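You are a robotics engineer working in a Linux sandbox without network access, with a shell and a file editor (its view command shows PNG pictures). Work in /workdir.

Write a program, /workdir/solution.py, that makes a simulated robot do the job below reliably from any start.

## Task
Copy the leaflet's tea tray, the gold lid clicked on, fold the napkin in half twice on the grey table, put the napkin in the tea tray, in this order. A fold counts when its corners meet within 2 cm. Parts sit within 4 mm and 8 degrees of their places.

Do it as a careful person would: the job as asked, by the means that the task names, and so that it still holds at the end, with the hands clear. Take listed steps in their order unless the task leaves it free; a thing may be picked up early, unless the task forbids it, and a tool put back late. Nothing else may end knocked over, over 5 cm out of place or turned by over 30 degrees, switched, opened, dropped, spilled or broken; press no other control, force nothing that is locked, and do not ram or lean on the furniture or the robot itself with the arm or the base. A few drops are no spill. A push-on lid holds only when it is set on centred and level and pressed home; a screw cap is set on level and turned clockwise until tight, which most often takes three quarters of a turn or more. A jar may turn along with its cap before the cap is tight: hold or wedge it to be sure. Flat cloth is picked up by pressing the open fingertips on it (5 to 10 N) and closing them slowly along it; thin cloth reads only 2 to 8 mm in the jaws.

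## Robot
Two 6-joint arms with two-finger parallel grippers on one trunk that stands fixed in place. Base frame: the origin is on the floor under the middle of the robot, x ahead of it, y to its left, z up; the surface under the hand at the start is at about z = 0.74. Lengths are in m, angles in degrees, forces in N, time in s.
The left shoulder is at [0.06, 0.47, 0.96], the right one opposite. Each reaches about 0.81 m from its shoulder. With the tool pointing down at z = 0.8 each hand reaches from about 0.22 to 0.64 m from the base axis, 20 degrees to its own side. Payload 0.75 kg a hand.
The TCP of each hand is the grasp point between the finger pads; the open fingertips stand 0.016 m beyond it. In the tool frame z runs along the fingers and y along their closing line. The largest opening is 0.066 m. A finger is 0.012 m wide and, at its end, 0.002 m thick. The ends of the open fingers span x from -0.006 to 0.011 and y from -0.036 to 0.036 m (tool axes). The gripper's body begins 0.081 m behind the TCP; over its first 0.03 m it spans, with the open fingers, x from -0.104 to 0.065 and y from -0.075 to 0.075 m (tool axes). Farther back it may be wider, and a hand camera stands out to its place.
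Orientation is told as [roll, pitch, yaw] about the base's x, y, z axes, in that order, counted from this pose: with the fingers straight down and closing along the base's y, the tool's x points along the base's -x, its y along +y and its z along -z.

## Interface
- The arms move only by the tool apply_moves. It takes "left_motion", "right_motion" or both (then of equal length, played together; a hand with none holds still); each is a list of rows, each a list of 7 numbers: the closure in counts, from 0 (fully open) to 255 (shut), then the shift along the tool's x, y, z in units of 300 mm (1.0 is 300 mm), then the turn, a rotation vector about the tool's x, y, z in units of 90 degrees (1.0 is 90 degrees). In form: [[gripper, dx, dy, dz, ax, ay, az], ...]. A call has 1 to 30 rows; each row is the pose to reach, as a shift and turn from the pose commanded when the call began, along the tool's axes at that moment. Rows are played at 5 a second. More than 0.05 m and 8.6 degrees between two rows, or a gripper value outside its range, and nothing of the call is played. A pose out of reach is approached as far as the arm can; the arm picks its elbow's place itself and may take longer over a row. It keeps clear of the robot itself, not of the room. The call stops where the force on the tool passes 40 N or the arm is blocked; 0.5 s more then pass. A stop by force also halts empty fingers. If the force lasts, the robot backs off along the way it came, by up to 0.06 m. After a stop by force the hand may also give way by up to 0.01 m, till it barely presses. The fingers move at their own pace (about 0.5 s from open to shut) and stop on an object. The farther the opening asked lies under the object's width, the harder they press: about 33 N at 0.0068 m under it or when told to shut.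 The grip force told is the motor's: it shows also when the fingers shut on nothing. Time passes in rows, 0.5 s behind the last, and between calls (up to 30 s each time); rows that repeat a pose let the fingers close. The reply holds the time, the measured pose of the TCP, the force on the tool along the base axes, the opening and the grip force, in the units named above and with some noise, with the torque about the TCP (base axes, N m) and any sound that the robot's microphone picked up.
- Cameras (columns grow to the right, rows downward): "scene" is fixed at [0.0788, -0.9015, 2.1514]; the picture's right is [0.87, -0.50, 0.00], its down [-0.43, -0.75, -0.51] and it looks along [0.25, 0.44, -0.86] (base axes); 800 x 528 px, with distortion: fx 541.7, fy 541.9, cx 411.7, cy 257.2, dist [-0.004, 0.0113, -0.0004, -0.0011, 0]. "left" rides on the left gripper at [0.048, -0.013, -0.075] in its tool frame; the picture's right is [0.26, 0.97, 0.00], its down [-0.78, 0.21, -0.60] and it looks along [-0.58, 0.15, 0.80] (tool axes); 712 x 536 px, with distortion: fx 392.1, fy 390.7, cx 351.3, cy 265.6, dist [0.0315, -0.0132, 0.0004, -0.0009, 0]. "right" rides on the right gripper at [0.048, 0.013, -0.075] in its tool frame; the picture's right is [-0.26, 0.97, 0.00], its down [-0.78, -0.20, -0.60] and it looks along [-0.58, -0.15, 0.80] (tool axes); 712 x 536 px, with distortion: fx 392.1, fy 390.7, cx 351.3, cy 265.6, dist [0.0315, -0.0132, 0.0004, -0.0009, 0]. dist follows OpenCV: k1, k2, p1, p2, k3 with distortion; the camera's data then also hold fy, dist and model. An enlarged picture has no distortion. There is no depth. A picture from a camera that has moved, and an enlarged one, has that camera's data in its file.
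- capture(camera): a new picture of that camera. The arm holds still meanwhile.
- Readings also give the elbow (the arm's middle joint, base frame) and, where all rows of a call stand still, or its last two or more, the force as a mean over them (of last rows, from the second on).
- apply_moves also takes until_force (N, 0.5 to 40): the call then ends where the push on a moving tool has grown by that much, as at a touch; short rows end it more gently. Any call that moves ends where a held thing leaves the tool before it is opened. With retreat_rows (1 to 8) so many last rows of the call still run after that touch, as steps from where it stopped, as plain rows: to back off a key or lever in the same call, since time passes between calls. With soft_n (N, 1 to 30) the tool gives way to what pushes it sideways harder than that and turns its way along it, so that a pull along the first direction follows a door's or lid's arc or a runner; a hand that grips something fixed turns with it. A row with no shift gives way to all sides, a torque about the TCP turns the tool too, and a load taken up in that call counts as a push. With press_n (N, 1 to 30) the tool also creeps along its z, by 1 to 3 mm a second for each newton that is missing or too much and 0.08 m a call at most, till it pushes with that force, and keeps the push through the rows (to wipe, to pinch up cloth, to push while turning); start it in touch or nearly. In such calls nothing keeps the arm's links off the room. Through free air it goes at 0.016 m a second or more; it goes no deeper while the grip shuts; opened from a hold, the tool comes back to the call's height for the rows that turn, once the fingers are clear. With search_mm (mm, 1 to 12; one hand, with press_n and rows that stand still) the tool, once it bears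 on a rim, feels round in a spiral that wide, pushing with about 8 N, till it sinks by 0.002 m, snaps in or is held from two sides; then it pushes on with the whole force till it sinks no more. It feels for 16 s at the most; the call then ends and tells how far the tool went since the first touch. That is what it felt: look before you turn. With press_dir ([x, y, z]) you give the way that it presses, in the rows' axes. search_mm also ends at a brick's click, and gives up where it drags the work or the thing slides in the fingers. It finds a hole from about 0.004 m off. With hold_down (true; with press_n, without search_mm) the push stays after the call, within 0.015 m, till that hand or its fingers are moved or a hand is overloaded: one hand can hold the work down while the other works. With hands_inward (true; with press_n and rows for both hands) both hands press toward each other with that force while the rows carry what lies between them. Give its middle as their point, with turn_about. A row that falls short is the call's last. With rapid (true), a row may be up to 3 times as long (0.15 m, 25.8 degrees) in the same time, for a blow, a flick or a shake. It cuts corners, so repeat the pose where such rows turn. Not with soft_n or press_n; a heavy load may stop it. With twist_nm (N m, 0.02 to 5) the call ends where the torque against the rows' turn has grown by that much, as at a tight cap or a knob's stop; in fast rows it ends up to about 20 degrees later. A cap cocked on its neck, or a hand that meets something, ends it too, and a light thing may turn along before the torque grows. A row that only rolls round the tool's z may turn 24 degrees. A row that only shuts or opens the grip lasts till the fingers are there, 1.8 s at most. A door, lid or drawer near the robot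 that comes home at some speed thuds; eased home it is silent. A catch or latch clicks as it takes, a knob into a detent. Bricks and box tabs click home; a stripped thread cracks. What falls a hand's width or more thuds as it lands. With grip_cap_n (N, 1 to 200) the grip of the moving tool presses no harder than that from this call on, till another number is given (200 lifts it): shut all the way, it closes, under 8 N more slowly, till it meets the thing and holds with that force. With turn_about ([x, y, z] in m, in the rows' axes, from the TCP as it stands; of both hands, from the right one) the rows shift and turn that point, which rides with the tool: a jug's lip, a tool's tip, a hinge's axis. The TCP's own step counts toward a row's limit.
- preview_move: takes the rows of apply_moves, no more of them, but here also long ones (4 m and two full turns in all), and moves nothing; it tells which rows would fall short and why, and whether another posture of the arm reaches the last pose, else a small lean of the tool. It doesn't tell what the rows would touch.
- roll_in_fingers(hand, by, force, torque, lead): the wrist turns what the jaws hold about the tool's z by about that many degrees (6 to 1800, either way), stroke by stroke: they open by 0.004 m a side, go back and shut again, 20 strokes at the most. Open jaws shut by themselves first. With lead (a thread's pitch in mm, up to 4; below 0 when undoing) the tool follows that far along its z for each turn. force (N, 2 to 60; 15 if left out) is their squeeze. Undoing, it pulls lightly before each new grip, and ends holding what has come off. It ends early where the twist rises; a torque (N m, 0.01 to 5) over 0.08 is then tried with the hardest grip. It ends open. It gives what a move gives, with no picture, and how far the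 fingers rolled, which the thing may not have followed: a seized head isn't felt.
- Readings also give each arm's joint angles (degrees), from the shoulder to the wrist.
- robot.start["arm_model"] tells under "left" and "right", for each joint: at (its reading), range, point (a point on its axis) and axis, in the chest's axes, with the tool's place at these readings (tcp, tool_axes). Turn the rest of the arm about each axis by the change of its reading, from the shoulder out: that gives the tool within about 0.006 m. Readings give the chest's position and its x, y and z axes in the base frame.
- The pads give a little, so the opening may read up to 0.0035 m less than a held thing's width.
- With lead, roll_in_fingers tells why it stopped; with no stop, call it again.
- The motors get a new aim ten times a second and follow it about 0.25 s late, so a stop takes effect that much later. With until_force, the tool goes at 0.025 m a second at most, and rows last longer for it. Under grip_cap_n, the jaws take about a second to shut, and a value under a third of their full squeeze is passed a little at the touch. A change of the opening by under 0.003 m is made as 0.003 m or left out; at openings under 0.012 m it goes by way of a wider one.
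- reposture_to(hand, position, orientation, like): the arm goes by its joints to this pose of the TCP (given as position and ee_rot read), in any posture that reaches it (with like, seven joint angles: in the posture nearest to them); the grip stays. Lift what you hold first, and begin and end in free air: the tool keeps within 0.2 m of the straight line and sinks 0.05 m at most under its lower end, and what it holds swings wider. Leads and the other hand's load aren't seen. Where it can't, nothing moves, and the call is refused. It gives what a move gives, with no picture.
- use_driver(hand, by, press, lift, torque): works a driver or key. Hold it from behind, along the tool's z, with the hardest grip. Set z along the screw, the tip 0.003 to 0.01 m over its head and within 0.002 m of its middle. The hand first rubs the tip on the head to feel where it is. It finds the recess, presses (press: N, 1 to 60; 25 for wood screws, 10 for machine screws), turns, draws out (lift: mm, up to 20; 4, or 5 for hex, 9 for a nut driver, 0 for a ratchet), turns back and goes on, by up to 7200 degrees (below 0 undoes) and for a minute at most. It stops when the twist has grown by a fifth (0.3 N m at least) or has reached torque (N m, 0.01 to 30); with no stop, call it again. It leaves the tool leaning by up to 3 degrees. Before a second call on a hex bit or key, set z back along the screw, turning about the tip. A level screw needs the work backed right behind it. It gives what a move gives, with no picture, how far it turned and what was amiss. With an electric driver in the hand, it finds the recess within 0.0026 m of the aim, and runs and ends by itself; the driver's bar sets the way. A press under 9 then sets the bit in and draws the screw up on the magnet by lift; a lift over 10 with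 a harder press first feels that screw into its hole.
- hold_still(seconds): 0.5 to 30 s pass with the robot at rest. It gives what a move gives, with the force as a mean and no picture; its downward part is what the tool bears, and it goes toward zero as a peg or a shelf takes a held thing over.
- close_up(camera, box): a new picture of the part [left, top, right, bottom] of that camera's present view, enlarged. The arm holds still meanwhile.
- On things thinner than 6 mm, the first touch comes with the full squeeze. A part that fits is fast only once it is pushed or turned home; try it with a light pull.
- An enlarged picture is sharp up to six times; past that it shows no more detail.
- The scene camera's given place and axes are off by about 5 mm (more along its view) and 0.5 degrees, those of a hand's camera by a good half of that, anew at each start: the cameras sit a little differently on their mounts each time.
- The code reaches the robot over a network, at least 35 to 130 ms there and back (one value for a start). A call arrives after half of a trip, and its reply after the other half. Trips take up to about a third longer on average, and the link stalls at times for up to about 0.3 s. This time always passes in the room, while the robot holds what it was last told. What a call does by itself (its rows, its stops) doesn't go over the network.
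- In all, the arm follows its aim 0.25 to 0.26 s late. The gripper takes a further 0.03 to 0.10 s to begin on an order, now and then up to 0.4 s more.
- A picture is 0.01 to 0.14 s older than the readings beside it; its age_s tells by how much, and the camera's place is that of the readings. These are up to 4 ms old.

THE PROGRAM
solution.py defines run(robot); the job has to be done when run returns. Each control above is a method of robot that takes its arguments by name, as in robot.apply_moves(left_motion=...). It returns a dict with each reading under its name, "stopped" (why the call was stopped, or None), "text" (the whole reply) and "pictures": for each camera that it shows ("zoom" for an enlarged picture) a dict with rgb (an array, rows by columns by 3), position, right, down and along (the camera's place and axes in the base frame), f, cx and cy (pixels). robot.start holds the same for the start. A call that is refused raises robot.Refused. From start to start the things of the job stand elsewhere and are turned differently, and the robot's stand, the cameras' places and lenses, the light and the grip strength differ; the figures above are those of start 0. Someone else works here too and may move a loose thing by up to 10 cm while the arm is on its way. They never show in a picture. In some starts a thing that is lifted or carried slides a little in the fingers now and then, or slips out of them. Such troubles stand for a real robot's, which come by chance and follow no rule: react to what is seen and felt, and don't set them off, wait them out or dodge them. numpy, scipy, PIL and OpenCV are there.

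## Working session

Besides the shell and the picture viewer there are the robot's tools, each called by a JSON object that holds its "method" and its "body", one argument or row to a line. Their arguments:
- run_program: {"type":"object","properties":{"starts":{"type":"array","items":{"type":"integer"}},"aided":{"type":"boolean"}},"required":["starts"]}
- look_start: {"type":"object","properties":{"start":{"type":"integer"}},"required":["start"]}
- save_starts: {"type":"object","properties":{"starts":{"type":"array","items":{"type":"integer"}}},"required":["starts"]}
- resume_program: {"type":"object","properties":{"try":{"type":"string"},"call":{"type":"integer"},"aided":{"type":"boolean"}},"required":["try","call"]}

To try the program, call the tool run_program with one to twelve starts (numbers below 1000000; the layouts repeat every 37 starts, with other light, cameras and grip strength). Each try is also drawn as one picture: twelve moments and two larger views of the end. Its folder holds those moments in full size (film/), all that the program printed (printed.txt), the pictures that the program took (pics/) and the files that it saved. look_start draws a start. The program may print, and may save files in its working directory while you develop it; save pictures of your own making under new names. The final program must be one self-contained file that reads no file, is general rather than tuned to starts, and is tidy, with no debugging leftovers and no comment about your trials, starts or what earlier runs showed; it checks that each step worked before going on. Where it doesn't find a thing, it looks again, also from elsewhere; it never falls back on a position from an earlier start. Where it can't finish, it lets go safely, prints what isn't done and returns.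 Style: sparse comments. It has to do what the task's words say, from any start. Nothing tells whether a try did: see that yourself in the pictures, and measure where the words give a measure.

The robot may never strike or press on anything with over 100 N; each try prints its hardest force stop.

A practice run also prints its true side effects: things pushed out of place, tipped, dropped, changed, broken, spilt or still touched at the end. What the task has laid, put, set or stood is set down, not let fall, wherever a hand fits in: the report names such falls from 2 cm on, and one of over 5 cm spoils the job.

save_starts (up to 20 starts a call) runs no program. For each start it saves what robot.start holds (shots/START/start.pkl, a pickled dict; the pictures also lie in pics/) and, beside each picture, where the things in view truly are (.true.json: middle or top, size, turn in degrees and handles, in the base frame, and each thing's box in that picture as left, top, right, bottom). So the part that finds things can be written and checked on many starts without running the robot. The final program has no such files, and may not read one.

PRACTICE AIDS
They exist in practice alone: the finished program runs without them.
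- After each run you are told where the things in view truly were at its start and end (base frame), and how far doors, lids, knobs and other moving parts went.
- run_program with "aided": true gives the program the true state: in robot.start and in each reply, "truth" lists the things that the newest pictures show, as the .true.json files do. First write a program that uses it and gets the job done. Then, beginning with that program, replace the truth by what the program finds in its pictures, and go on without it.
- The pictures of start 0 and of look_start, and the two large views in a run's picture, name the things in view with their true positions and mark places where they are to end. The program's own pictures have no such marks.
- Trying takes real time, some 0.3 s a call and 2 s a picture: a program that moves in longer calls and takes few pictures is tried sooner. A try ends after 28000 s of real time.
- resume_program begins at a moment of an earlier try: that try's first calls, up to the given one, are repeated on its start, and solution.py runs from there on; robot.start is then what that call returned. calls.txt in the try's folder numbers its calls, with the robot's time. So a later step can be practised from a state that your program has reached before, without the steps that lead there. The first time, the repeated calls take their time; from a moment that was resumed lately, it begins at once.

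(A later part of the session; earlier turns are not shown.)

```bash
cd /workdir; cat dev/util.py dev/t_q.py
```

```text
def truth(robot,name): return [t for t in robot.truth if t['name']==name]
def zoom_at(robot,P,half):
    p=robot.start['pictures']['scene']; q=np.array([p['right'],p['down'],p['along']])@(np.array(P)-p['position'])
    c=q[:2]/q[2]*p['f']+[p['cx'],p['cy']]; h=max(half/q[2]*p['f'],44)
    c=np.clip(c,[1.5*h,h],[800-1.5*h,528-h])
    return robot.close_up(camera='scene',box=[int(c[0]-1.5*h),int(c[1]-h),int(c[0]+1.5*h),int(c[1]+h)])
def say(A,tag): LOG(tag,A.side,'tips',np.round((A.pose()[0]+A.pose()[1]@PINCH)*1000).tolist(),'open',A.read('opening'),'F',A.read('wrist_force'),'roll %.1f'%np.degrees(A.pose()[1][2,1]))
def nap(robot,tag):
    t=truth(robot,'napkin')
    if t: LOG(tag,(np.array(t[0]['own_corners'])*1000).astype(int).tolist(),t[0].get('lies_open'),t[0].get('top_z'),{k:v for k,v in t[0].items() if k not in('name','centre','corners','own_corners','lies_open','top_z','box')})
def prepare(robot):
    b=Bench(robot); robot.bench=b; b.begin(robot.start)
    b.park(b.right)
    for pt,sw in (((.38,-.12),-10),):
        b.travel(b.left,b.view_pose(b.left,at(pt,.74),.33,sw)); v=b.left.look(); f=v.fit_tray(b.tray.place,b.tray.axes,[.012,.012,.006,.02,.02,.03])
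        if f.share>.55 and f.count>80: b.tray.seen(v,f); b.calibrate()
        LOG('left sees tray',round(f.share,2),f.count)
    return b
LAYOUTS={0: [0.337, 0.706, 0.357, -0.218], 1: [0.383, 0.282, 0.285, -0.044], 2: [0.38, 0.452, 0.287, -0.018], 3: [0.279, 0.757, 0.284, -0.046], 4: [0.343, 0.239, 0.342, -0.083], 5: [0.309, 0.173, 0.34, -0.089], 6: [0.373, 0.188, 0.339, -0.097], 7: [0.354, 0.223, 0.284, -0.049], 8: [0.399, 0.237, 0.283, -0.051], 9: [0.244, 0.777, 0.283, -0.054], 10: [0.37, 0.194, 0.347, -0.059], 11: [0.317, 0.157, 0.268, -0.109], 12: [0.338, 0.34, 0.348, -0.044], 13: [0.395, 0.221, 0.348, -0.051], 14: [0.339, 0.701, 0.418, -0.235], 15: [0.345, 0.694, 0.267, -0.111], 16: [0.341, 0.7, 0.318, -0.153], 17: [0.318, 0.726, 0.333, -0.118], 18: [0.359, 0.214, 0.285, -0.041], 19: [0.46, 0.352, 0.339, -0.098], 20: [0.416, 0.328, 0.287, -0.024], 21: [0.352, 0.274, 0.346, -0.061], 22: [0.334, 0.252, 0.337, -0.104], 23: [0.359, 0.213, 0.344, -0.078], 24: [0.406, 0.316, 0.349, -0.041], 25: [0.398, 0.306, 0.35, -0.033], 26: [0.377, 0.179, 0.333, -0.116], 27: [0.365, 0.204, 0.33, -0.127], 28: [0.372, 0.191, 0.267, -0.111], 29: [0.357, 0.217, 0.344, -0.072], 30: [0.334, 0.253, 0.339, -0.095], 31: [0.381, 0.17, 0.324, -0.141], 32: [0.392, 0.359, 0.347, -0.054], 33: [0.343, 0.694, 0.392, -0.244], 34: [0.359, 0.288, 0.287, -0.028], 35: [0.286, 0.752, 0.279, -0.074], 36: [0.364, 0.205, 0.274, -0.091]}
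def which(robot): return min(LAYOUTS,key=lambda i:norm(np.array(robot.start['left_position'][:2]+robot.start['right_position'][:2])-LAYOUTS[i]))
def tips(arm): p,a=arm.pose(); return p+a@PINCH
def go(arms,stops,step=.02):
    now={a:(tips(a),a.pose()[1]) for a in arms}; poses={a:[] for a in arms}
    for k,stop in enumerate(stops):
        rot={a:turn_vector(stop[a][1]@now[a][1].T) for a in arms}
        n=int(max(max(norm(stop[a][0]-now[a][0])/step,np.degrees(norm(rot[a]))/4) for a in arms))+1
        sh=np.arange(1,n+1)/n
        if k==len(stops)-1: sh=np.r_[sh[:-1],1-.4/n,1-.1/n,1]
        for a in arms:
            for s in sh:
                ax=turn(s*rot[a])@now[a][1]; p=now[a][0]+s*(stop[a][0]-now[a][0])-ax@PINCH
                if not a.reaches(p,ax): LOG('   out of reach',a.side,(p*1000).round(),round(a.span(p,ax),3),np.degrees(inverse(a.side,p,ax)).round())
                poses[a].append(a.drawn_in(p,ax))
        now=stop
    return play({a:a.aims_for(poses[a]) for a in arms})
def corners_from(N,arm,cs,mid):
    o=Outline(N.bench); o.add(arm.look()); out=[]
    for c in cs:
        near=o.rim[norm(o.rim-c)<.05]; f=None
        if len(near):
            f=near[np.argmax(near@(c-mid))]
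            if norm(f-c)>.04 or np.any(norm(o.unseen-f)<.008): f=None
        LOG('  corner',None if f is None else ((f-c)*1000).round()); out.append(c if f is None else f)
    return np.array(out)
def gaps(robot,tag):
    t=truth(robot,'napkin')
    if t and 'own_corners' in t[0]:
        k=np.array(t[0]['own_corners'])*1000; LOG(tag,'GAPS',[(k[j]-k[i]).round().astype(int).tolist() for i,j in((0,3),(1,2),(0,1),(3,2))],'open',t[0].get('lies_open'),'top',t[0].get('top_z'))
def pinch(robot,P,AX,op,force,shift=None):
    arms=list(P)
    for a in arms: a.open_to(op)
    go(arms,[{a:(at(P[a],CLOTH_Z+.03),AX[a]) for a in arms},{a:(at(P[a],CLOTH_Z+.009),AX[a]) for a in arms}],.015)
    for a in arms: a.settle(at(P[a],CLOTH_Z+.008)-AX[a]@PINCH,AX[a],.002,2); say(a,'over')
    rows={}
    for a in arms:
        rows[a.side+'_motion']=[[float(a.grip+(255-a.grip)*t),*(AX[a].T@(np.zeros(3) if shift is None else shift)*t/.3).tolist(),0,0,0] for t in np.r_[[0]*8,np.linspace(0,1,14),1,1,1]]; a.grip=255.
    arms[0].note(robot.apply_moves(**rows,press_n=force,press_dir=unit(sum(AX[a].T@-UP for a in arms)).round(3).tolist()))
    for a in arms: a.guess_aim(); say(a,'pinched')
    go(arms,[{a:(at(P[a]+(0 if shift is None else shift[:2]),CLOTH_Z+.025),AX[a]) for a in arms}],.008)
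    for a in arms: a.resync(); say(a,'lifted')
def release(arms):
    for w in (.012,.025,.04,.055):
        for a in arms: a.open_to(w)
        play({a:[a.aim] for a in arms})
SCENES={12:(-0.3769,1.0848),49:(0.3934,-0.9767),86:(-0.6427,0.8131),123:(0.0127,-1.225),160:(-0.4568,0.7088),197:(0.0865,-1.0333),234:(0.0844,-0.0973),271:(0.0328,0.0136)}
def which12(robot):
    if 'scene' not in robot.start['pictures']: return 49
    return min(SCENES,key=lambda i:norm(np.array(robot.start['pictures']['scene']['position'][:2])-SCENES[i]))
def own(robot):
    t=truth(robot,'napkin'); return np.array(t[0]['own_corners']) if t and 'own_corners' in t[0] else None
def tilted(a,T,ax,d):
    """axes tilted about the hand line as little as reach needs"""
    n=np.cross(UP,at(d,0))
    for t in sorted(range(-60,61,3),key=abs):
        r=turn(n*np.radians(t))@ax
        if a.reaches(T-r@PINCH,r,.004):
            if t: LOG("   tilted",a.side,t)
            return T,r
    return T,ax

LEN=.343
def squeeze(robot,arms,A,D,w0,w1,force,still=7,rows=14,rollto=0.,sh=.5):
    """press and change the opening from w0 to w1; the finger on the +D side stays"""
    pd=unit(sum(A[a].T@-UP for a in arms)).round(3).tolist(); n=np.cross(UP,D); t0=0
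    for _ in range(4):
        ts=np.r_[[t0]*still,np.linspace(t0,1,max(int(rows*(1-t0)),2)),1,1]
        ang=lambda t:np.radians(rollto)*min(2*t,1)
        R={a.side+'_motion':[[float(255*(1-(w0+(w1-w0)*t)/.066)),*(A[a].T@D*(w0-w1)*sh*(t-t0)/.3).tolist(),*(A[a].T@-n*(ang(t)-ang(t0))/(np.pi/2)).tolist()] for t in ts] for a in arms}
        r=arms[0].note(robot.apply_moves(**R,press_n=force,press_dir=pd))
        if 'out of reach' in r['text']: LOG('   SHORT',[l for l in r['text'].split('\n') if 'out of reach' in l])
        if not r['stopped']: break
        t0=ts[min(int(r['stopped'].split('row ')[1].split()[0]),len(ts))-1]; still=2
    for a in arms: a.open_to(w1); a.guess_aim()
def pinch4(robot,E,AX,d,e,op,force,roll=0.,rollto=0.,sh=.5):
    arms=list(E); D=at(d,0); n=np.cross(UP,D)
    A={a:turn(-n*np.radians(roll))@AX[a] for a in arms}
    P={a:E[a]+d*(e+op/2) for a in arms}
    for a in arms: a.open_to(op)
    go(arms,[{a:(at(P[a],CLOTH_Z+.025),A[a]) for a in arms},{a:(at(P[a],CLOTH_Z+.011),A[a]) for a in arms}],.015)
    for a in arms: a.settle(at(P[a],CLOTH_Z+.010)-A[a]@PINCH,A[a],.0015,2)
    squeeze(robot,arms,A,D,op,0,force,rollto=rollto,sh=sh)
    info={a:'d %d z %d roll %.1f'%(1000*(tips(a)[:2]-E[a])@d,1000*tips(a)[2],np.degrees(np.arcsin(a.pose()[1][2,1]*np.sign(a.pose()[1][:,1]@D)))) for a in arms}
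    T={a:tips(a)[:2] for a in arms}
    go(arms,[{a:(at(T[a],CLOTH_Z+.02),AX[a]) for a in arms}],.008)
    for a in arms: a.resync()
    go(arms,[{a:(at(T[a]+.015*d,CLOTH_Z+.06),AX[a]) for a in arms}],.012)
    for a in arms:
        a.look(); k=own(robot); t=tips(a)
        rel=[] if k is None else [[int(1000*(c-t)@D),int(1000*(c-t)@n),int(1000*(c-t)[2])] for c in k if norm((c-t)[:2])<.11]
        LOG('PINCH',a.side,'e %.0f roll %.1f+%.0f op %.0f F %.0f |'%(e*1000,roll,rollto,op*1000,force),info[a],'| open',a.read('opening'),rel)
    return T
def unpinch(robot,T,AX,d,op,force,mode='press',tilt=15):
    arms=list(T); D=at(d,0); n=np.cross(UP,D); lean=lambda a,t:turn(n*np.radians(t))@AX[a]
    go(arms,[{a:(at(T[a]-.006*d,CLOTH_Z+.032),lean(a,tilt)) for a in arms}],.01)
    if mode=='press':
        go(arms,[{a:(at(T[a]-.002*d,CLOTH_Z+.018),lean(a,tilt)) for a in arms},{a:(at(T[a],CLOTH_Z+.008),AX[a]) for a in arms}],.008)
        for a in arms: a.look()
        nap(robot,'  down')
        squeeze(robot,arms,AX,D,0,op,force,still=5,rows=10)
    else:
        for a in arms: a.look()
        for a in arms: a.open_to(.066)
        play({a:[a.aim] for a in arms})
    for a in arms: a.look(); say(a,'  unpinched')
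    nap(robot,'  unpinched')
    go(arms,[{a:(at(tips(a),CLOTH_Z+.04),AX[a]) for a in arms}],.012)
    for a in arms: a.open_to(.066); a.resync()
def zlay(robot,N,arms,off,AX,O,d,g,tag,side=.02):
    D=at(d,0); n=np.cross(UP,D)[:2]; hang=LEN-g; base={a:O+off[a]*n for a in arms}
    def pose(s,z): return {a:tilted(a,at(base[a]+s*d,.74+z),AX[a],d) for a in arms}
    go(arms,[pose(-.015,hang+.025)],.015)
    arms[0].look(); nap(robot,tag+' hang')
    go(arms,[pose(.02,hang+.003),pose(.06,hang-.025),pose(.125,hang-.095)],.012)
    low={}
    for a in arms:
        s=np.sign(off[a]); want=base[a]+s*side*n
        o=Outline(N.bench); o.add(arms[a is arms[0]].look()); near=o.rim[norm(o.rim-want)<.06]
        f=near[np.argmax(near@(s*n-d))] if len(near) else want
        un=bool(len(o.unseen) and np.any(norm(o.unseen-f)<.006))
        LOG('  low corner',a.side,(f*1000).round(),'off',((f-want)*1000).round(),'unseen',un); low[a]=want if un else f
    nap(robot,tag+' look')
    go(arms,[pose(LEN/2+.035,hang-LEN/2-.012)],.012)
    w=unit(low[arms[1]]-low[arms[0]])*np.sign(off[arms[1]]); m=(low[arms[0]]+low[arms[1]])/2
    base={a:m+off[a]*w for a in arms}; H=LEN/2-g; d=np.array([w[1],-w[0]])
    go(arms,[pose(g+H*.7,H*.8),pose(g+H*.3,H*.55)],.012)
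    return {a:base[a]+g*d for a in arms},d
HANG=.157
X=np.array([1.,0]); Y=np.array([0,1.])
def st(a,tag,P): LOG(tag,a.side,'off',((tips(a)-P)*1000).round(1),'roll %.1f'%np.degrees(a.pose()[1][2,1]),'op',a.read('opening'),a.read('wrist_force'))
def press(arms,force):
    aim={a:a.pressing_aim(force[a]) for a in arms}
    return play({a:list(np.linspace(a.aim,aim[a],4)[1:])+[aim[a]] for a in arms})
def shut(robot,arms,op,force,shift=None,step=.0052):
    for _ in range(5):
        press(arms,force); w0=max(a.read('opening') for a in arms)
        ws=np.r_[np.linspace(w0,.014,2+int(max(w0-.014,0)/step))[1:] if w0>.018 else [],0]
        rows={a.side+'_motion':[[float(255*(1-w/.066)),*(np.zeros(3) if shift is None else forward(a.side,a.aim)[1].T@shift*(w0-w)/2/.3).tolist(),0,0,0] for w in ws] for a in arms}
        r=arms[0].note(robot.apply_moves(**rows))
        if not r['stopped']: break
        for a in arms: a.guess_aim(); a.open_to(min(x.read('opening') for x in arms))
    for a in arms:
        a.open_to(0)
        if shift is not None: p,ax=forward(a.side,a.aim); a.aim=inverse(a.side,p+shift*w0/2,ax)
def mpinch(robot,P,AX,op,force,z=CLOTH_Z,shift=None,step=.0052):
    arms=list(P)
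    for a in arms: a.open_to(op)
    go(arms,[{a:(at(P[a],z+.03),AX[a]) for a in arms},{a:(at(P[a],z+.009),AX[a]) for a in arms}],.015)
    for a in arms: a.settle(at(P[a],z+.007)-AX[a]@PINCH,AX[a],.0012,2)
    go(arms,[{a:(at(P[a],CLOTH_Z+.002),AX[a]) for a in arms}],.003)
    shut(robot,arms,op,force if isinstance(force,dict) else {a:force for a in arms},shift,step)
    for a in arms: st(a,'PINCH',at(P[a],CLOTH_Z))
    arms[0].look(); nap(robot,'  pinched'); gaps(robot,'  pinched')
    T={a:tips(a)[:2] for a in arms}
    go(arms,[{a:(at(T[a],CLOTH_Z+.02),AX[a]) for a in arms}],.006)
    for a in arms: a.resync()
    return T
def lay(robot,arms,end,AX,back,slack,tilt,tag,floor=.74,H=HANG):
    n=np.cross(at(back,0),UP); L=H+slack
    def pose(s,z,t=0): return {a:tilted(a,at(end[a]+(L-s)*back,floor+z),turn(n*np.radians(t))@AX[a],back) for a in arms}
    go(arms,[pose(0,H+.03),pose(0,H+.014)],.012)
    if tag=='2': zoom_at(robot,at(end[arms[0]]+.15*back+.07*X,.82),.13); gaps(robot,tag+' hang'); nap(robot,'  ')
    go(arms,[pose(.03,H-.006),pose(.07,H-.03),pose(.13,H-.085,tilt/2),pose(L,.014+.004*(tag=='2'),tilt)],.012)
    if tag=='2':
        for a in arms: a.look(); say(a,'  laid')
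        gaps(robot,tag+' laid')
    for a in arms: a.open_to(.018)
    play({a:[a.aim] for a in arms})
    go(arms,[pose(L+.024+.006*(tag=='2'),.016+.008*tilt/25+.006*(tag=='2'),tilt),pose(L+.028+.006*(tag=='2'),.06)],.008)
    for a in arms: a.open_to(.066); a.resync()
def outline_from(b,arm,points,heading,o=None):
    pts=np.c_[points,[CLOTH_Z]*len(points)]; mid=pts.mean(0); view=arm.view; best=None
    room=cv2.distanceTransform(view.clear.astype(np.uint8),cv2.DIST_L2,3)
    for distance in (.16,.2,.25,.3,.36,.42):
        for sw in range(-120,121,15):
            pose=b.view_pose(arm,mid,distance,sw)
            if not pose: continue
            eye,axes=compose(pose,arm.camera); local=(pts-eye)@axes
            spots=np.clip(local[:,:2]/np.maximum(local[:,2:],.01)*view.f+view.centre,0,np.array(room.shape[::-1])-1).astype(int)
            margin=(room[spots[:,1],spots[:,0]]*norm(local)/view.f).min()
            cost=max(.025-margin,0)*200+(norm(local)/unit(eye-pts)[:,2]).max()*5+abs(arm.bearing(mid)+sw-heading)/150
            if best is None or cost<best[0]: best=cost,pose,distance,sw,margin
    LOG('  view',arm.side,best[2:])
    arm.open_to(.066); b.travel(arm,best[1]); arm.resync(); o=o or Outline(b); o.add(arm.look()); return o
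def refine(o,cs,mid):
    out=[]
    for c in cs:
        near=o.rim[norm(o.rim-c)<.04]; f=near[np.argmax(near@(c-mid))] if len(near) else None
        if f is not None and len(o.unseen) and np.any(norm(o.unseen-f)<.008): f=None
        LOG('  corner',None if f is None else ((f-c)*1000).round()); out.append(c if f is None else f)
    return np.array(out)

def fold1(robot,b,xe=.33,y0=.078):
    N=Napkin(b); R,L=b.right,b.left
    c=N.survey([(.45,.1),(.45,-.1)]).corners(); LOG('corners',(c*1000).round().tolist()); nap(robot,'truth')
    u=unit(c[1]+c[2]-c[0]-c[3]); v=np.array([-u[1],u[0]]); hd=np.degrees(np.arctan2(u[1],u[0]))
    arms=[R,L]; S={R:1,L:-1}; C={R:c[:2],L:c[2:]}; P={}
    AX={a:hand_axes(hd+S[a]*90,14) for a in arms}
    b.park(L); b.park(R)
    for a in arms: P[a]=refine(outline_from(b,a,C[a],hd+S[a]*90),C[a],c.mean(0)).mean(0)+S[a]*.015*v
    T=mpinch(robot,P,AX,.053,7); half=norm(T[L]-T[R])/2
    go(arms,[{a:tilted(a,at(T[a],.74+HANG+.03),AX[a],X) for a in arms}],.012)
    lay(robot,arms,{a:np.array([xe,y0-S[a]*half]) for a in arms},{a:hand_axes(S[a]*90,14) for a in arms},X,.035,8,'1')
    b.park(R); b.park(L); mid=np.array([xe+.07,y0]); zoom_at(robot,at(mid,.75),.16); gaps(robot,'FOLD 1'); nap(robot,'  ')
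    o=outline_from(b,R,mid+box_corners((-.086,-.172),(.086,-.02)),30); b.park(R); outline_from(b,L,mid+box_corners((-.086,-.02),(.086,.172)),0,o)
    c=o.corners(); LOG('corners',(c*1000).round().tolist(),'unseen',len(o.unseen))
    v=unit(c[2]+c[3]-c[0]-c[1]); u=np.array([v[1],-v[0]]); hd=np.degrees(np.arctan2(u[1],u[0]))
    m=(c[1]+c[2])/2; band=(o.rim[abs((o.rim-m)@v)<.03]-m)@u; far=np.median(band[band>-.08]); near=np.median(band[band<-.08]); LOG('  edges',far,near)
    return m+u*near,m+u*far,u,v,hd

def main(robot):
    b=prepare(robot); R,L=b.right,b.left; arms=[R,L]; S={R:1,L:-1}
    rng=np.random.default_rng(int(abs(robot.start['pictures'].get('scene',{'position':[.1]})['position'][0])*1e4)+2)
    force=rng.choice([9,14]); lean=rng.choice([0,6]); inset=rng.choice([.026,.034,.042]); ninset=rng.choice([.012,.018]); step=rng.choice([.0052,.01]); slack=rng.choice([.03,.045])
    depth=rng.choice([.028,.04]); lift=rng.choice([.04,.055]); op=.0655
    LOG('VARIANT F',force,'lean',lean,'in',inset,'nin',ninset,'step',step,'slack',slack,'depth',depth,'lift',lift)
    near,far,u,v,hd=fold1(robot,b)
    P={R:near+u*ninset,L:far-u*inset}; AX={R:hand_axes(hd,37),L:hand_axes(hd,lean)}
    for a in (L,R): b.travel(a,(at(P[a],.80)-AX[a]@PINCH,AX[a])); a.resync()
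    T=mpinch(robot,P,AX,op,{R:9,L:force},CLOTH_Z+.008,step=step); half=norm(T[L]-T[R])/2; mid=(T[L]+T[R])/2
    go(arms,[{a:(at(T[a],.785),AX[a]) for a in arms}],.012)
    for a in arms: a.look(); say(a,'  half')
    gaps(robot,'2 half')
    go(arms,[{a:tilted(a,at(T[a]+.02*Y,.74+HANG+.03),AX[a],Y) for a in arms}],.012)
    lay(robot,arms,{a:np.array([mid[0]-S[a]*half,-.02]) for a in arms},{R:hand_axes(0,37),L:hand_axes(0,8)},Y,slack,0,'2',H=HANG-.006)
    go(arms,[{a:(tips(a)+[0,-S[a]*.05,.03],a.pose()[1]) for a in arms}],.02)
    b.park(R); b.park(L); mid=np.array([mid[0]+.01,.04]); zoom_at(robot,at(mid,.75),.11); gaps(robot,'FOLD 2'); nap(robot,'  ')
    transfer(robot,b,mid,depth,lift)
def transfer(robot,b,mid,depth,lift):
    R=b.right
    o=outline_from(b,R,mid+box_corners((-.1,-.1),(.1,.1)),60); c=o.corners(); LOG('corners',(c*1000).round().tolist(),'unseen',len(o.unseen))
    u=unit(c[1]-c[0]); v=np.array([-u[1],u[0]]); hd=np.degrees(np.arctan2(u[1],u[0])); E=(c[0]+c[1])/2
    band=(o.rim[abs((o.rim-E)@u)<.02]-E)@v; E=E+v*np.median(band[band<.08]); op=depth+.016
    P=E+(depth-op/2)*v; ax=hand_axes(hd,10); b.travel(R,(at(P,.80)-ax@PINCH,ax)); R.resync(); R.look()
    T=mpinch(robot,{R:P},{R:ax},op,6,CLOTH_Z+.016,at(v,0))[R]
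    go([R],[{R:(at(T-.01*v,.74+lift),ax)}],.012); R.look(); say(R,'  half'); zoom_at(robot,at(mid,.76),.11); gaps(robot,'3 half')
    basin=b.tray.place[:2]-.043*X; rim=b.tray.place[1]+.15; ax=hand_axes(0,10); end=basin-Y*(.105-depth); roll=lambda t:turn(np.radians([t,0,0]))@ax
    go([R],[{R:(np.array([basin[0],min(rim+.03,T[1]-.05),.74+lift]),ax)},{R:(np.array([basin[0],rim-.06,.745+lift]),ax)}],.01); R.look(); zoom_at(robot,np.array([basin[0],rim,.76]),.12); gaps(robot,'3 rim')
    go([R],[{R:(at(end+.04*Y,.746+lift*.8),roll(10))},{R:(at(end,.76),roll(30))}],.01); R.look(); gaps(robot,'3 laid')
    R.set_opening(.018); go([R],[{R:(at(end-depth*Y,.77),roll(30))},{R:(at(end-(depth+.01)*Y,.82),roll(20))}],.008)
    R.open_to(.066); R.move((R.pose()[0]+[0,-.05,.1],R.pose()[1])); R.look(); zoom_at(robot,at(basin,.75),.12); gaps(robot,'END'); nap(robot,'  ')
```

```bash
cd /workdir; cat src/a_kin.py src/c_arm.py
```

```text
import cv2
import numpy as np
from scipy.optimize import least_squares
from scipy.spatial.transform import Rotation

UP = np.array([0.0, 0.0, 1.0])
DOWN_AXES = np.diag([-1.0, 1.0, -1.0])
SHOULDER = {"left": np.array([0.06, 0.47, 0.96]), "right": np.array([0.06, -0.47, 0.96])}
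UPPER_ARM, FOREARM, HAND = np.array([0.0595, 0.0, 0.3]), 0.3, 0.2
JOINT_LOW = np.radians([-170, -100, 14, -170, 8, -170])
JOINT_HIGH = np.radians([170, 68, 172, 170, 122, 170])
REACH, FULL_OPENING = 0.598, 0.066
BIAS_SPREAD = 0.03
STIFFNESS = np.array([216.0, 216, 216, 72, 72, 72])
PINCH = np.array([0.0035, 0.0, 0.015])


class Trouble(Exception):
    """A step did not work."""


def norm(v):
    return np.linalg.norm(v, axis=-1)


def unit(v):
    return v / (norm(v)[..., None] + 1e-12)


def at(xy, z):
    return np.array([xy[0], xy[1], z])


def cross(a, b):
    return a[..., 0] * b[..., 1] - a[..., 1] * b[..., 0]


def compose(outer, inner):
    return outer[0] + outer[1] @ inner[0], outer[1] @ inner[1]


def relative(frame, pose):
    return frame[1].T @ (pose[0] - frame[0]), frame[1].T @ pose[1]


def swing(a, b):
    """The shortest turn that takes direction a to b."""
    normal = np.cross(a, b)
    return turn(unit(normal if norm(normal) > 1e-9 else np.array([1.0, 0, 0])) * np.arctan2(norm(normal), a @ b))


def axes_about(axis):
    return swing(UP, axis)


def turn(vector):
    return cv2.Rodrigues(np.asarray(vector, float))[0]


def turn_vector(matrix):
    return Rotation.from_matrix(matrix).as_rotvec()


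def about_y(a):
    return turn([0, a, 0])


def about_z(a):
    return turn([0, 0, a])


def hand_axes(heading, lean=0.0, spin=0.0):
    """Tool axes with the fingers leaning from straight down toward the heading (degrees)."""
    a, b, c = np.radians([heading, lean, spin])
    return about_z(a) @ about_y(-b) @ about_z(c) @ DOWN_AXES


def forward(side, q):
    upper = about_z(q[0]) @ about_y(q[1])
    fore = upper @ about_y(q[2])
    axes = fore @ about_z(q[3]) @ about_y(q[4]) @ about_z(q[5])
    return SHOULDER[side] + upper @ UPPER_ARM + FOREARM * fore[:, 2] + HAND * axes[:, 2], axes


def joint_axes(side, q):
    """A point on each joint's axis, and the axes."""
    frames = [about_z(q[0])]
    for about, angle in zip((about_y, about_y, about_z, about_y, about_z), q[1:]):
        frames.append(frames[-1] @ about(angle))
    elbow = SHOULDER[side] + frames[1] @ UPPER_ARM
    wrist = elbow + FOREARM * frames[2][:, 2]
    return np.array([SHOULDER[side]] * 2 + [elbow] * 2 + [wrist] * 2), np.array([f[:, i] for f, i in zip(frames, (2, 1, 1, 2, 1, 2))])


def inverse(side, place, axes):
    wrist = place - HAND * axes[:, 2] - SHOULDER[side]
    span, upper, crook = norm(wrist), norm(UPPER_ARM), np.arctan2(UPPER_ARM[0], UPPER_ARM[2])
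    rise = np.arccos(np.clip((upper ** 2 + span ** 2 - FOREARM ** 2) / (2 * upper * span), -1, 1))
    bend = np.arccos(np.clip((span ** 2 - upper ** 2 - FOREARM ** 2) / (2 * upper * FOREARM), -1, 1))
    q = [np.arctan2(wrist[1], wrist[0]), np.arctan2(norm(wrist[:2]), wrist[2]) - rise - crook, bend + crook]
    m = (about_z(q[0]) @ about_y(q[1] + q[2])).T @ axes
    return np.array(q + [np.arctan2(m[1, 2], m[0, 2]), np.arccos(np.clip(m[2, 2], -1, 1)), np.arctan2(m[2, 1], -m[2, 0])])


def joint_slack(q):
    """How far each joint's aim lies from the joint under gravity, and the half width of its friction band."""
    upper, fore, hand = np.sin([q[1] + 0.196, q[1] + q[2], q[1] + q[2] + q[4]])
    shoulder = 0.92 * upper + 0.6 * fore + 0.14 * hand
    sag = [0, -shoulder, -0.6 * fore - 0.1 * hand, 0, -0.4 * hand, 0]
    band = [0.26, 0.1 + 0.57 * abs(shoulder), 0.52, 0.2, 0.2, 0.35]
    return np.radians(sag), np.radians(band)


def hand_points(opening):
    """Points on the outside of the fingers, the camera and the gripper's body, in the tool frame."""
    points = []
    for s in (0, 0.006, 0.012, 0.02, 0.03, 0.04, 0.052, 0.065, 0.08):
        for x in np.linspace(-0.0012 - 0.36 * s, 0.0086 + 0.205 * s, 3):
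            points += [(x, side * (opening / 2 + y), 0.015 - s) for side in (1, -1) for y in (0.1 * s, 0.0023 + 0.42 * s)]
    points += [(x, y, -0.07) for x in (0.035, 0.05, 0.065) for y in (-0.03, -0.01, 0.01, 0.03)]
    points += [(x, y, -0.081) for x in np.linspace(-0.104, 0.03, 7) for y in np.linspace(-0.075, 0.075, 7)]
    points += [(0.065, y, z) for y in np.linspace(-0.06, 0.06, 5) for z in (-0.081, -0.11, -0.14)]
    return np.array(points)


def body_points(kind):
    a, z = (g.ravel() for g in np.meshgrid(np.linspace(0, 2 * np.pi, 12, endpoint=False), np.linspace(0, kind.height, 4)))
    return np.c_[kind.radius * np.cos(a), kind.radius * np.sin(a), z]


class Arm:
    """One arm, moved in calibrated coordinates, with its joints' sag and friction fed forward."""

    STILL = np.radians([0.025, 0.025, 0.035, 0.08, 0.08, 0.25])

    def __init__(self, robot, readings, side):
        self.robot, self.readings, self.side = robot, readings, side
        self.shoulder, self.outward = SHOULDER[side], 1 if side == "left" else -1
        s = self.outward
        sight = np.array([[0.256 * s, 0.967, 0], [-0.7755, 0.205 * s, -0.597], [-0.577, 0.153 * s, 0.802]]).T
        self.camera = np.array([0.048, -0.013 * s, -0.075]), turn(turn_vector(sight))
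        self.bias = np.zeros(6)
        self.greys, self.grey = [], np.array([145.0, 150.0, 150.0])
        self.grip, self.held = 0.0, None
        self.aim, self.synced = None, False
        self.guess_aim()

    def read(self, name):
        return self.readings[f"{self.side}_{name}"]

    def joints(self):
        axes = Rotation.from_euler("xyz", self.read("ee_rot"), degrees=True).as_matrix() @ DOWN_AXES
        return inverse(self.side, np.array(self.read("position")), axes)

    def pose(self):
        return forward(self.side, self.joints() + self.bias)

    def bearing(self, place):
        return np.degrees(np.arctan2(place[1] - self.shoulder[1], place[0] - self.shoulder[0]))

    def span(self, place, axes):
        return norm(place - HAND * axes[:, 2] - self.shoulder)

    def reaches(self, place, axes, margin=0.0):
        if self.span(place, axes) > REACH - margin:
            return False
        q = inverse(self.side, place, axes)
        return bool(np.all(q > JOINT_LOW + 8 * margin) and np.all(q < JOINT_HIGH - 8 * margin))

    def drawn_in(self, place, axes):
        """The pose, pulled toward the shoulder if it is out of reach."""
        wrist = place - HAND * axes[:, 2] - self.shoulder
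        room = np.sqrt(max((REACH - 0.001) ** 2 - wrist[2] ** 2, 0))
        return place - at(unit(wrist[:2]), 0) * max(norm(wrist[:2]) - room, 0), axes

    def note(self, reply):
        if "out of reach" in reply["text"]:
            reply["stopped"] = reply["stopped"] or "a pose was out of reach"
        self.readings.update(reply)
        return reply

    def look(self):
        view = View(self.robot.capture(camera=self.side)["pictures"][self.side], self)
        view.note_grey()
        return view

    def guess_aim(self):
        q = self.joints()
        self.aim, self.synced = q + joint_slack(q)[0], False

    def resync(self):
        """Makes the commanded pose known again; only in free air."""
        if self.synced:
            return
        self.guess_aim()
        place, axes = forward(self.side, self.aim)
        angles = Rotation.from_matrix(axes @ DOWN_AXES).as_euler("xyz", degrees=True)
        try:
            self.note(self.robot.reposture_to(hand=self.side, position=place.tolist(), orientation=angles.tolist(),
                                              like=self.read("joint angles")))
            self.synced = True
        except self.robot.Refused:
            pass

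    def line(self, stops, step=0.036, start=None):
        """Poses along straight lines through the stops, one a row, slowing down at each stop."""
        place, axes = start or self.pose()
        poses = []
        for i, (goal, goal_axes) in enumerate(stops):
            rotation = turn_vector(goal_axes @ axes.T)
            count = int(np.ceil(max(norm(goal - place) / step, np.degrees(norm(rotation)) / 6.5) + 1e-6))
            shares = np.arange(1, count + 1) / count
            if norm(goal - place) / count > (0.004 if i == len(stops) - 1 else 0.016):
                shares = np.r_[0.35 / count, shares[:-1], 1 - 0.4 / count, 1 - 0.1 / count, 1]
            poses += [self.drawn_in(place + s * (goal - place), turn(s * rotation) @ axes) for s in shares]
            place, axes = goal, goal_axes
        return poses

    def aims_for(self, poses, trim=False):
        q = self.joints()
        sag, band = joint_slack(q)
        lead = self.aim - q - sag
        excess = (lead - np.clip(lead, -band, band)) * trim
        aims, anchor, lead = [], q, np.zeros(6)
        for place, axes in poses:
            goal = inverse(self.side, place, axes) - self.bias
            moving = abs(goal - anchor) > self.STILL
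            lead = np.where(moving, np.sign(goal - anchor), lead)
            anchor = np.where(moving, goal, anchor)
            sag, band = joint_slack(goal)
            aims.append(goal + sag + band * lead + excess * (excess * lead > 0))
        return aims

    def row_for(self, aim):
        shift, axes = relative(forward(self.side, self.aim), forward(self.side, aim))
        return [self.grip, *(shift / 0.3).tolist(), *(turn_vector(axes) / (np.pi / 2)).tolist()]

    def move(self, *stops, step=0.036, **options):
        return play({self: self.aims_for(self.line(stops, step))}, **options)

    def settle(self, place, axes, within=0.0007, tries=4):
        for _ in range(tries):
            if norm(self.pose()[0] - place) < within and norm(turn_vector(axes @ self.pose()[1].T)) < 0.012:
                break
            play({self: self.aims_for(self.line([(place, axes)], 0.012), trim=True)})

    def pressing_aim(self, force):
        """The aim at which the fingertips press straight down from where they are, driven by the shoulder alone."""
        q = self.joints()
        points, pivots = joint_axes(self.side, q + self.bias)
        sag, band = joint_slack(q)
        return q + sag - force * np.cross(pivots, self.tips() - points)[:, 2] / STIFFNESS + band * [0, 1, 0, 0, 0, 0]

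    def tips(self):
        place, axes = self.pose()
        return place + axes @ PINCH

    def relax(self):
        """Stops pressing on whatever the hand touches."""
        q = self.joints()
        return play({self: [q + joint_slack(q)[0]]})

    def open_to(self, opening):
        self.grip = float(np.clip(255 * (1 - opening / FULL_OPENING), 0, 255))

    def set_opening(self, opening, **options):
        self.open_to(opening)
        return play({self: [self.aim]}, **options)

    def feel(self, rows, **options):
        """Plays rows under force control, after which the commanded pose is no longer known."""
        reply = self.note(self.robot.apply_moves(**{f"{self.side}_motion": rows}, **options))
        self.guess_aim()
        return reply


def play(plans, **options):
    """Plays joint aims, a row each, for one arm or both."""
    arms = list(plans)
    steps = [np.array([arm.aim for arm in arms])]
    for i in range(max(len(aims) for aims in plans.values())):
        last, aims = steps[-1], np.array([plans[arm][min(i, len(plans[arm]) - 1)] for arm in arms])
        for count in range(1 + int(abs(aims - last).max() / 0.3), 99):
            between = np.linspace(last, aims, count + 1)
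            changes = [relative(forward(arm.side, a[k]), forward(arm.side, b[k])) for k, arm in enumerate(arms) for a, b in zip(between, between[1:])]
            if all(norm(shift) < 0.047 and norm(turn_vector(axes)) < 0.14 for shift, axes in changes):
                break
        steps += list(between[1:])
    for begin in range(1, len(steps), 30):
        part = steps[begin:begin + 30]
        rows = {f"{arm.side}_motion": [arm.row_for(aims[i]) for aims in part] for i, arm in enumerate(arms)}
        reply = arms[0].note(arms[0].robot.apply_moves(**rows, **options))
        for arm, aim in zip(arms, part[-1]):
            arm.aim = aim
            if reply["stopped"]:
                arm.guess_aim()
        if reply["stopped"]:
            break
    return reply
```

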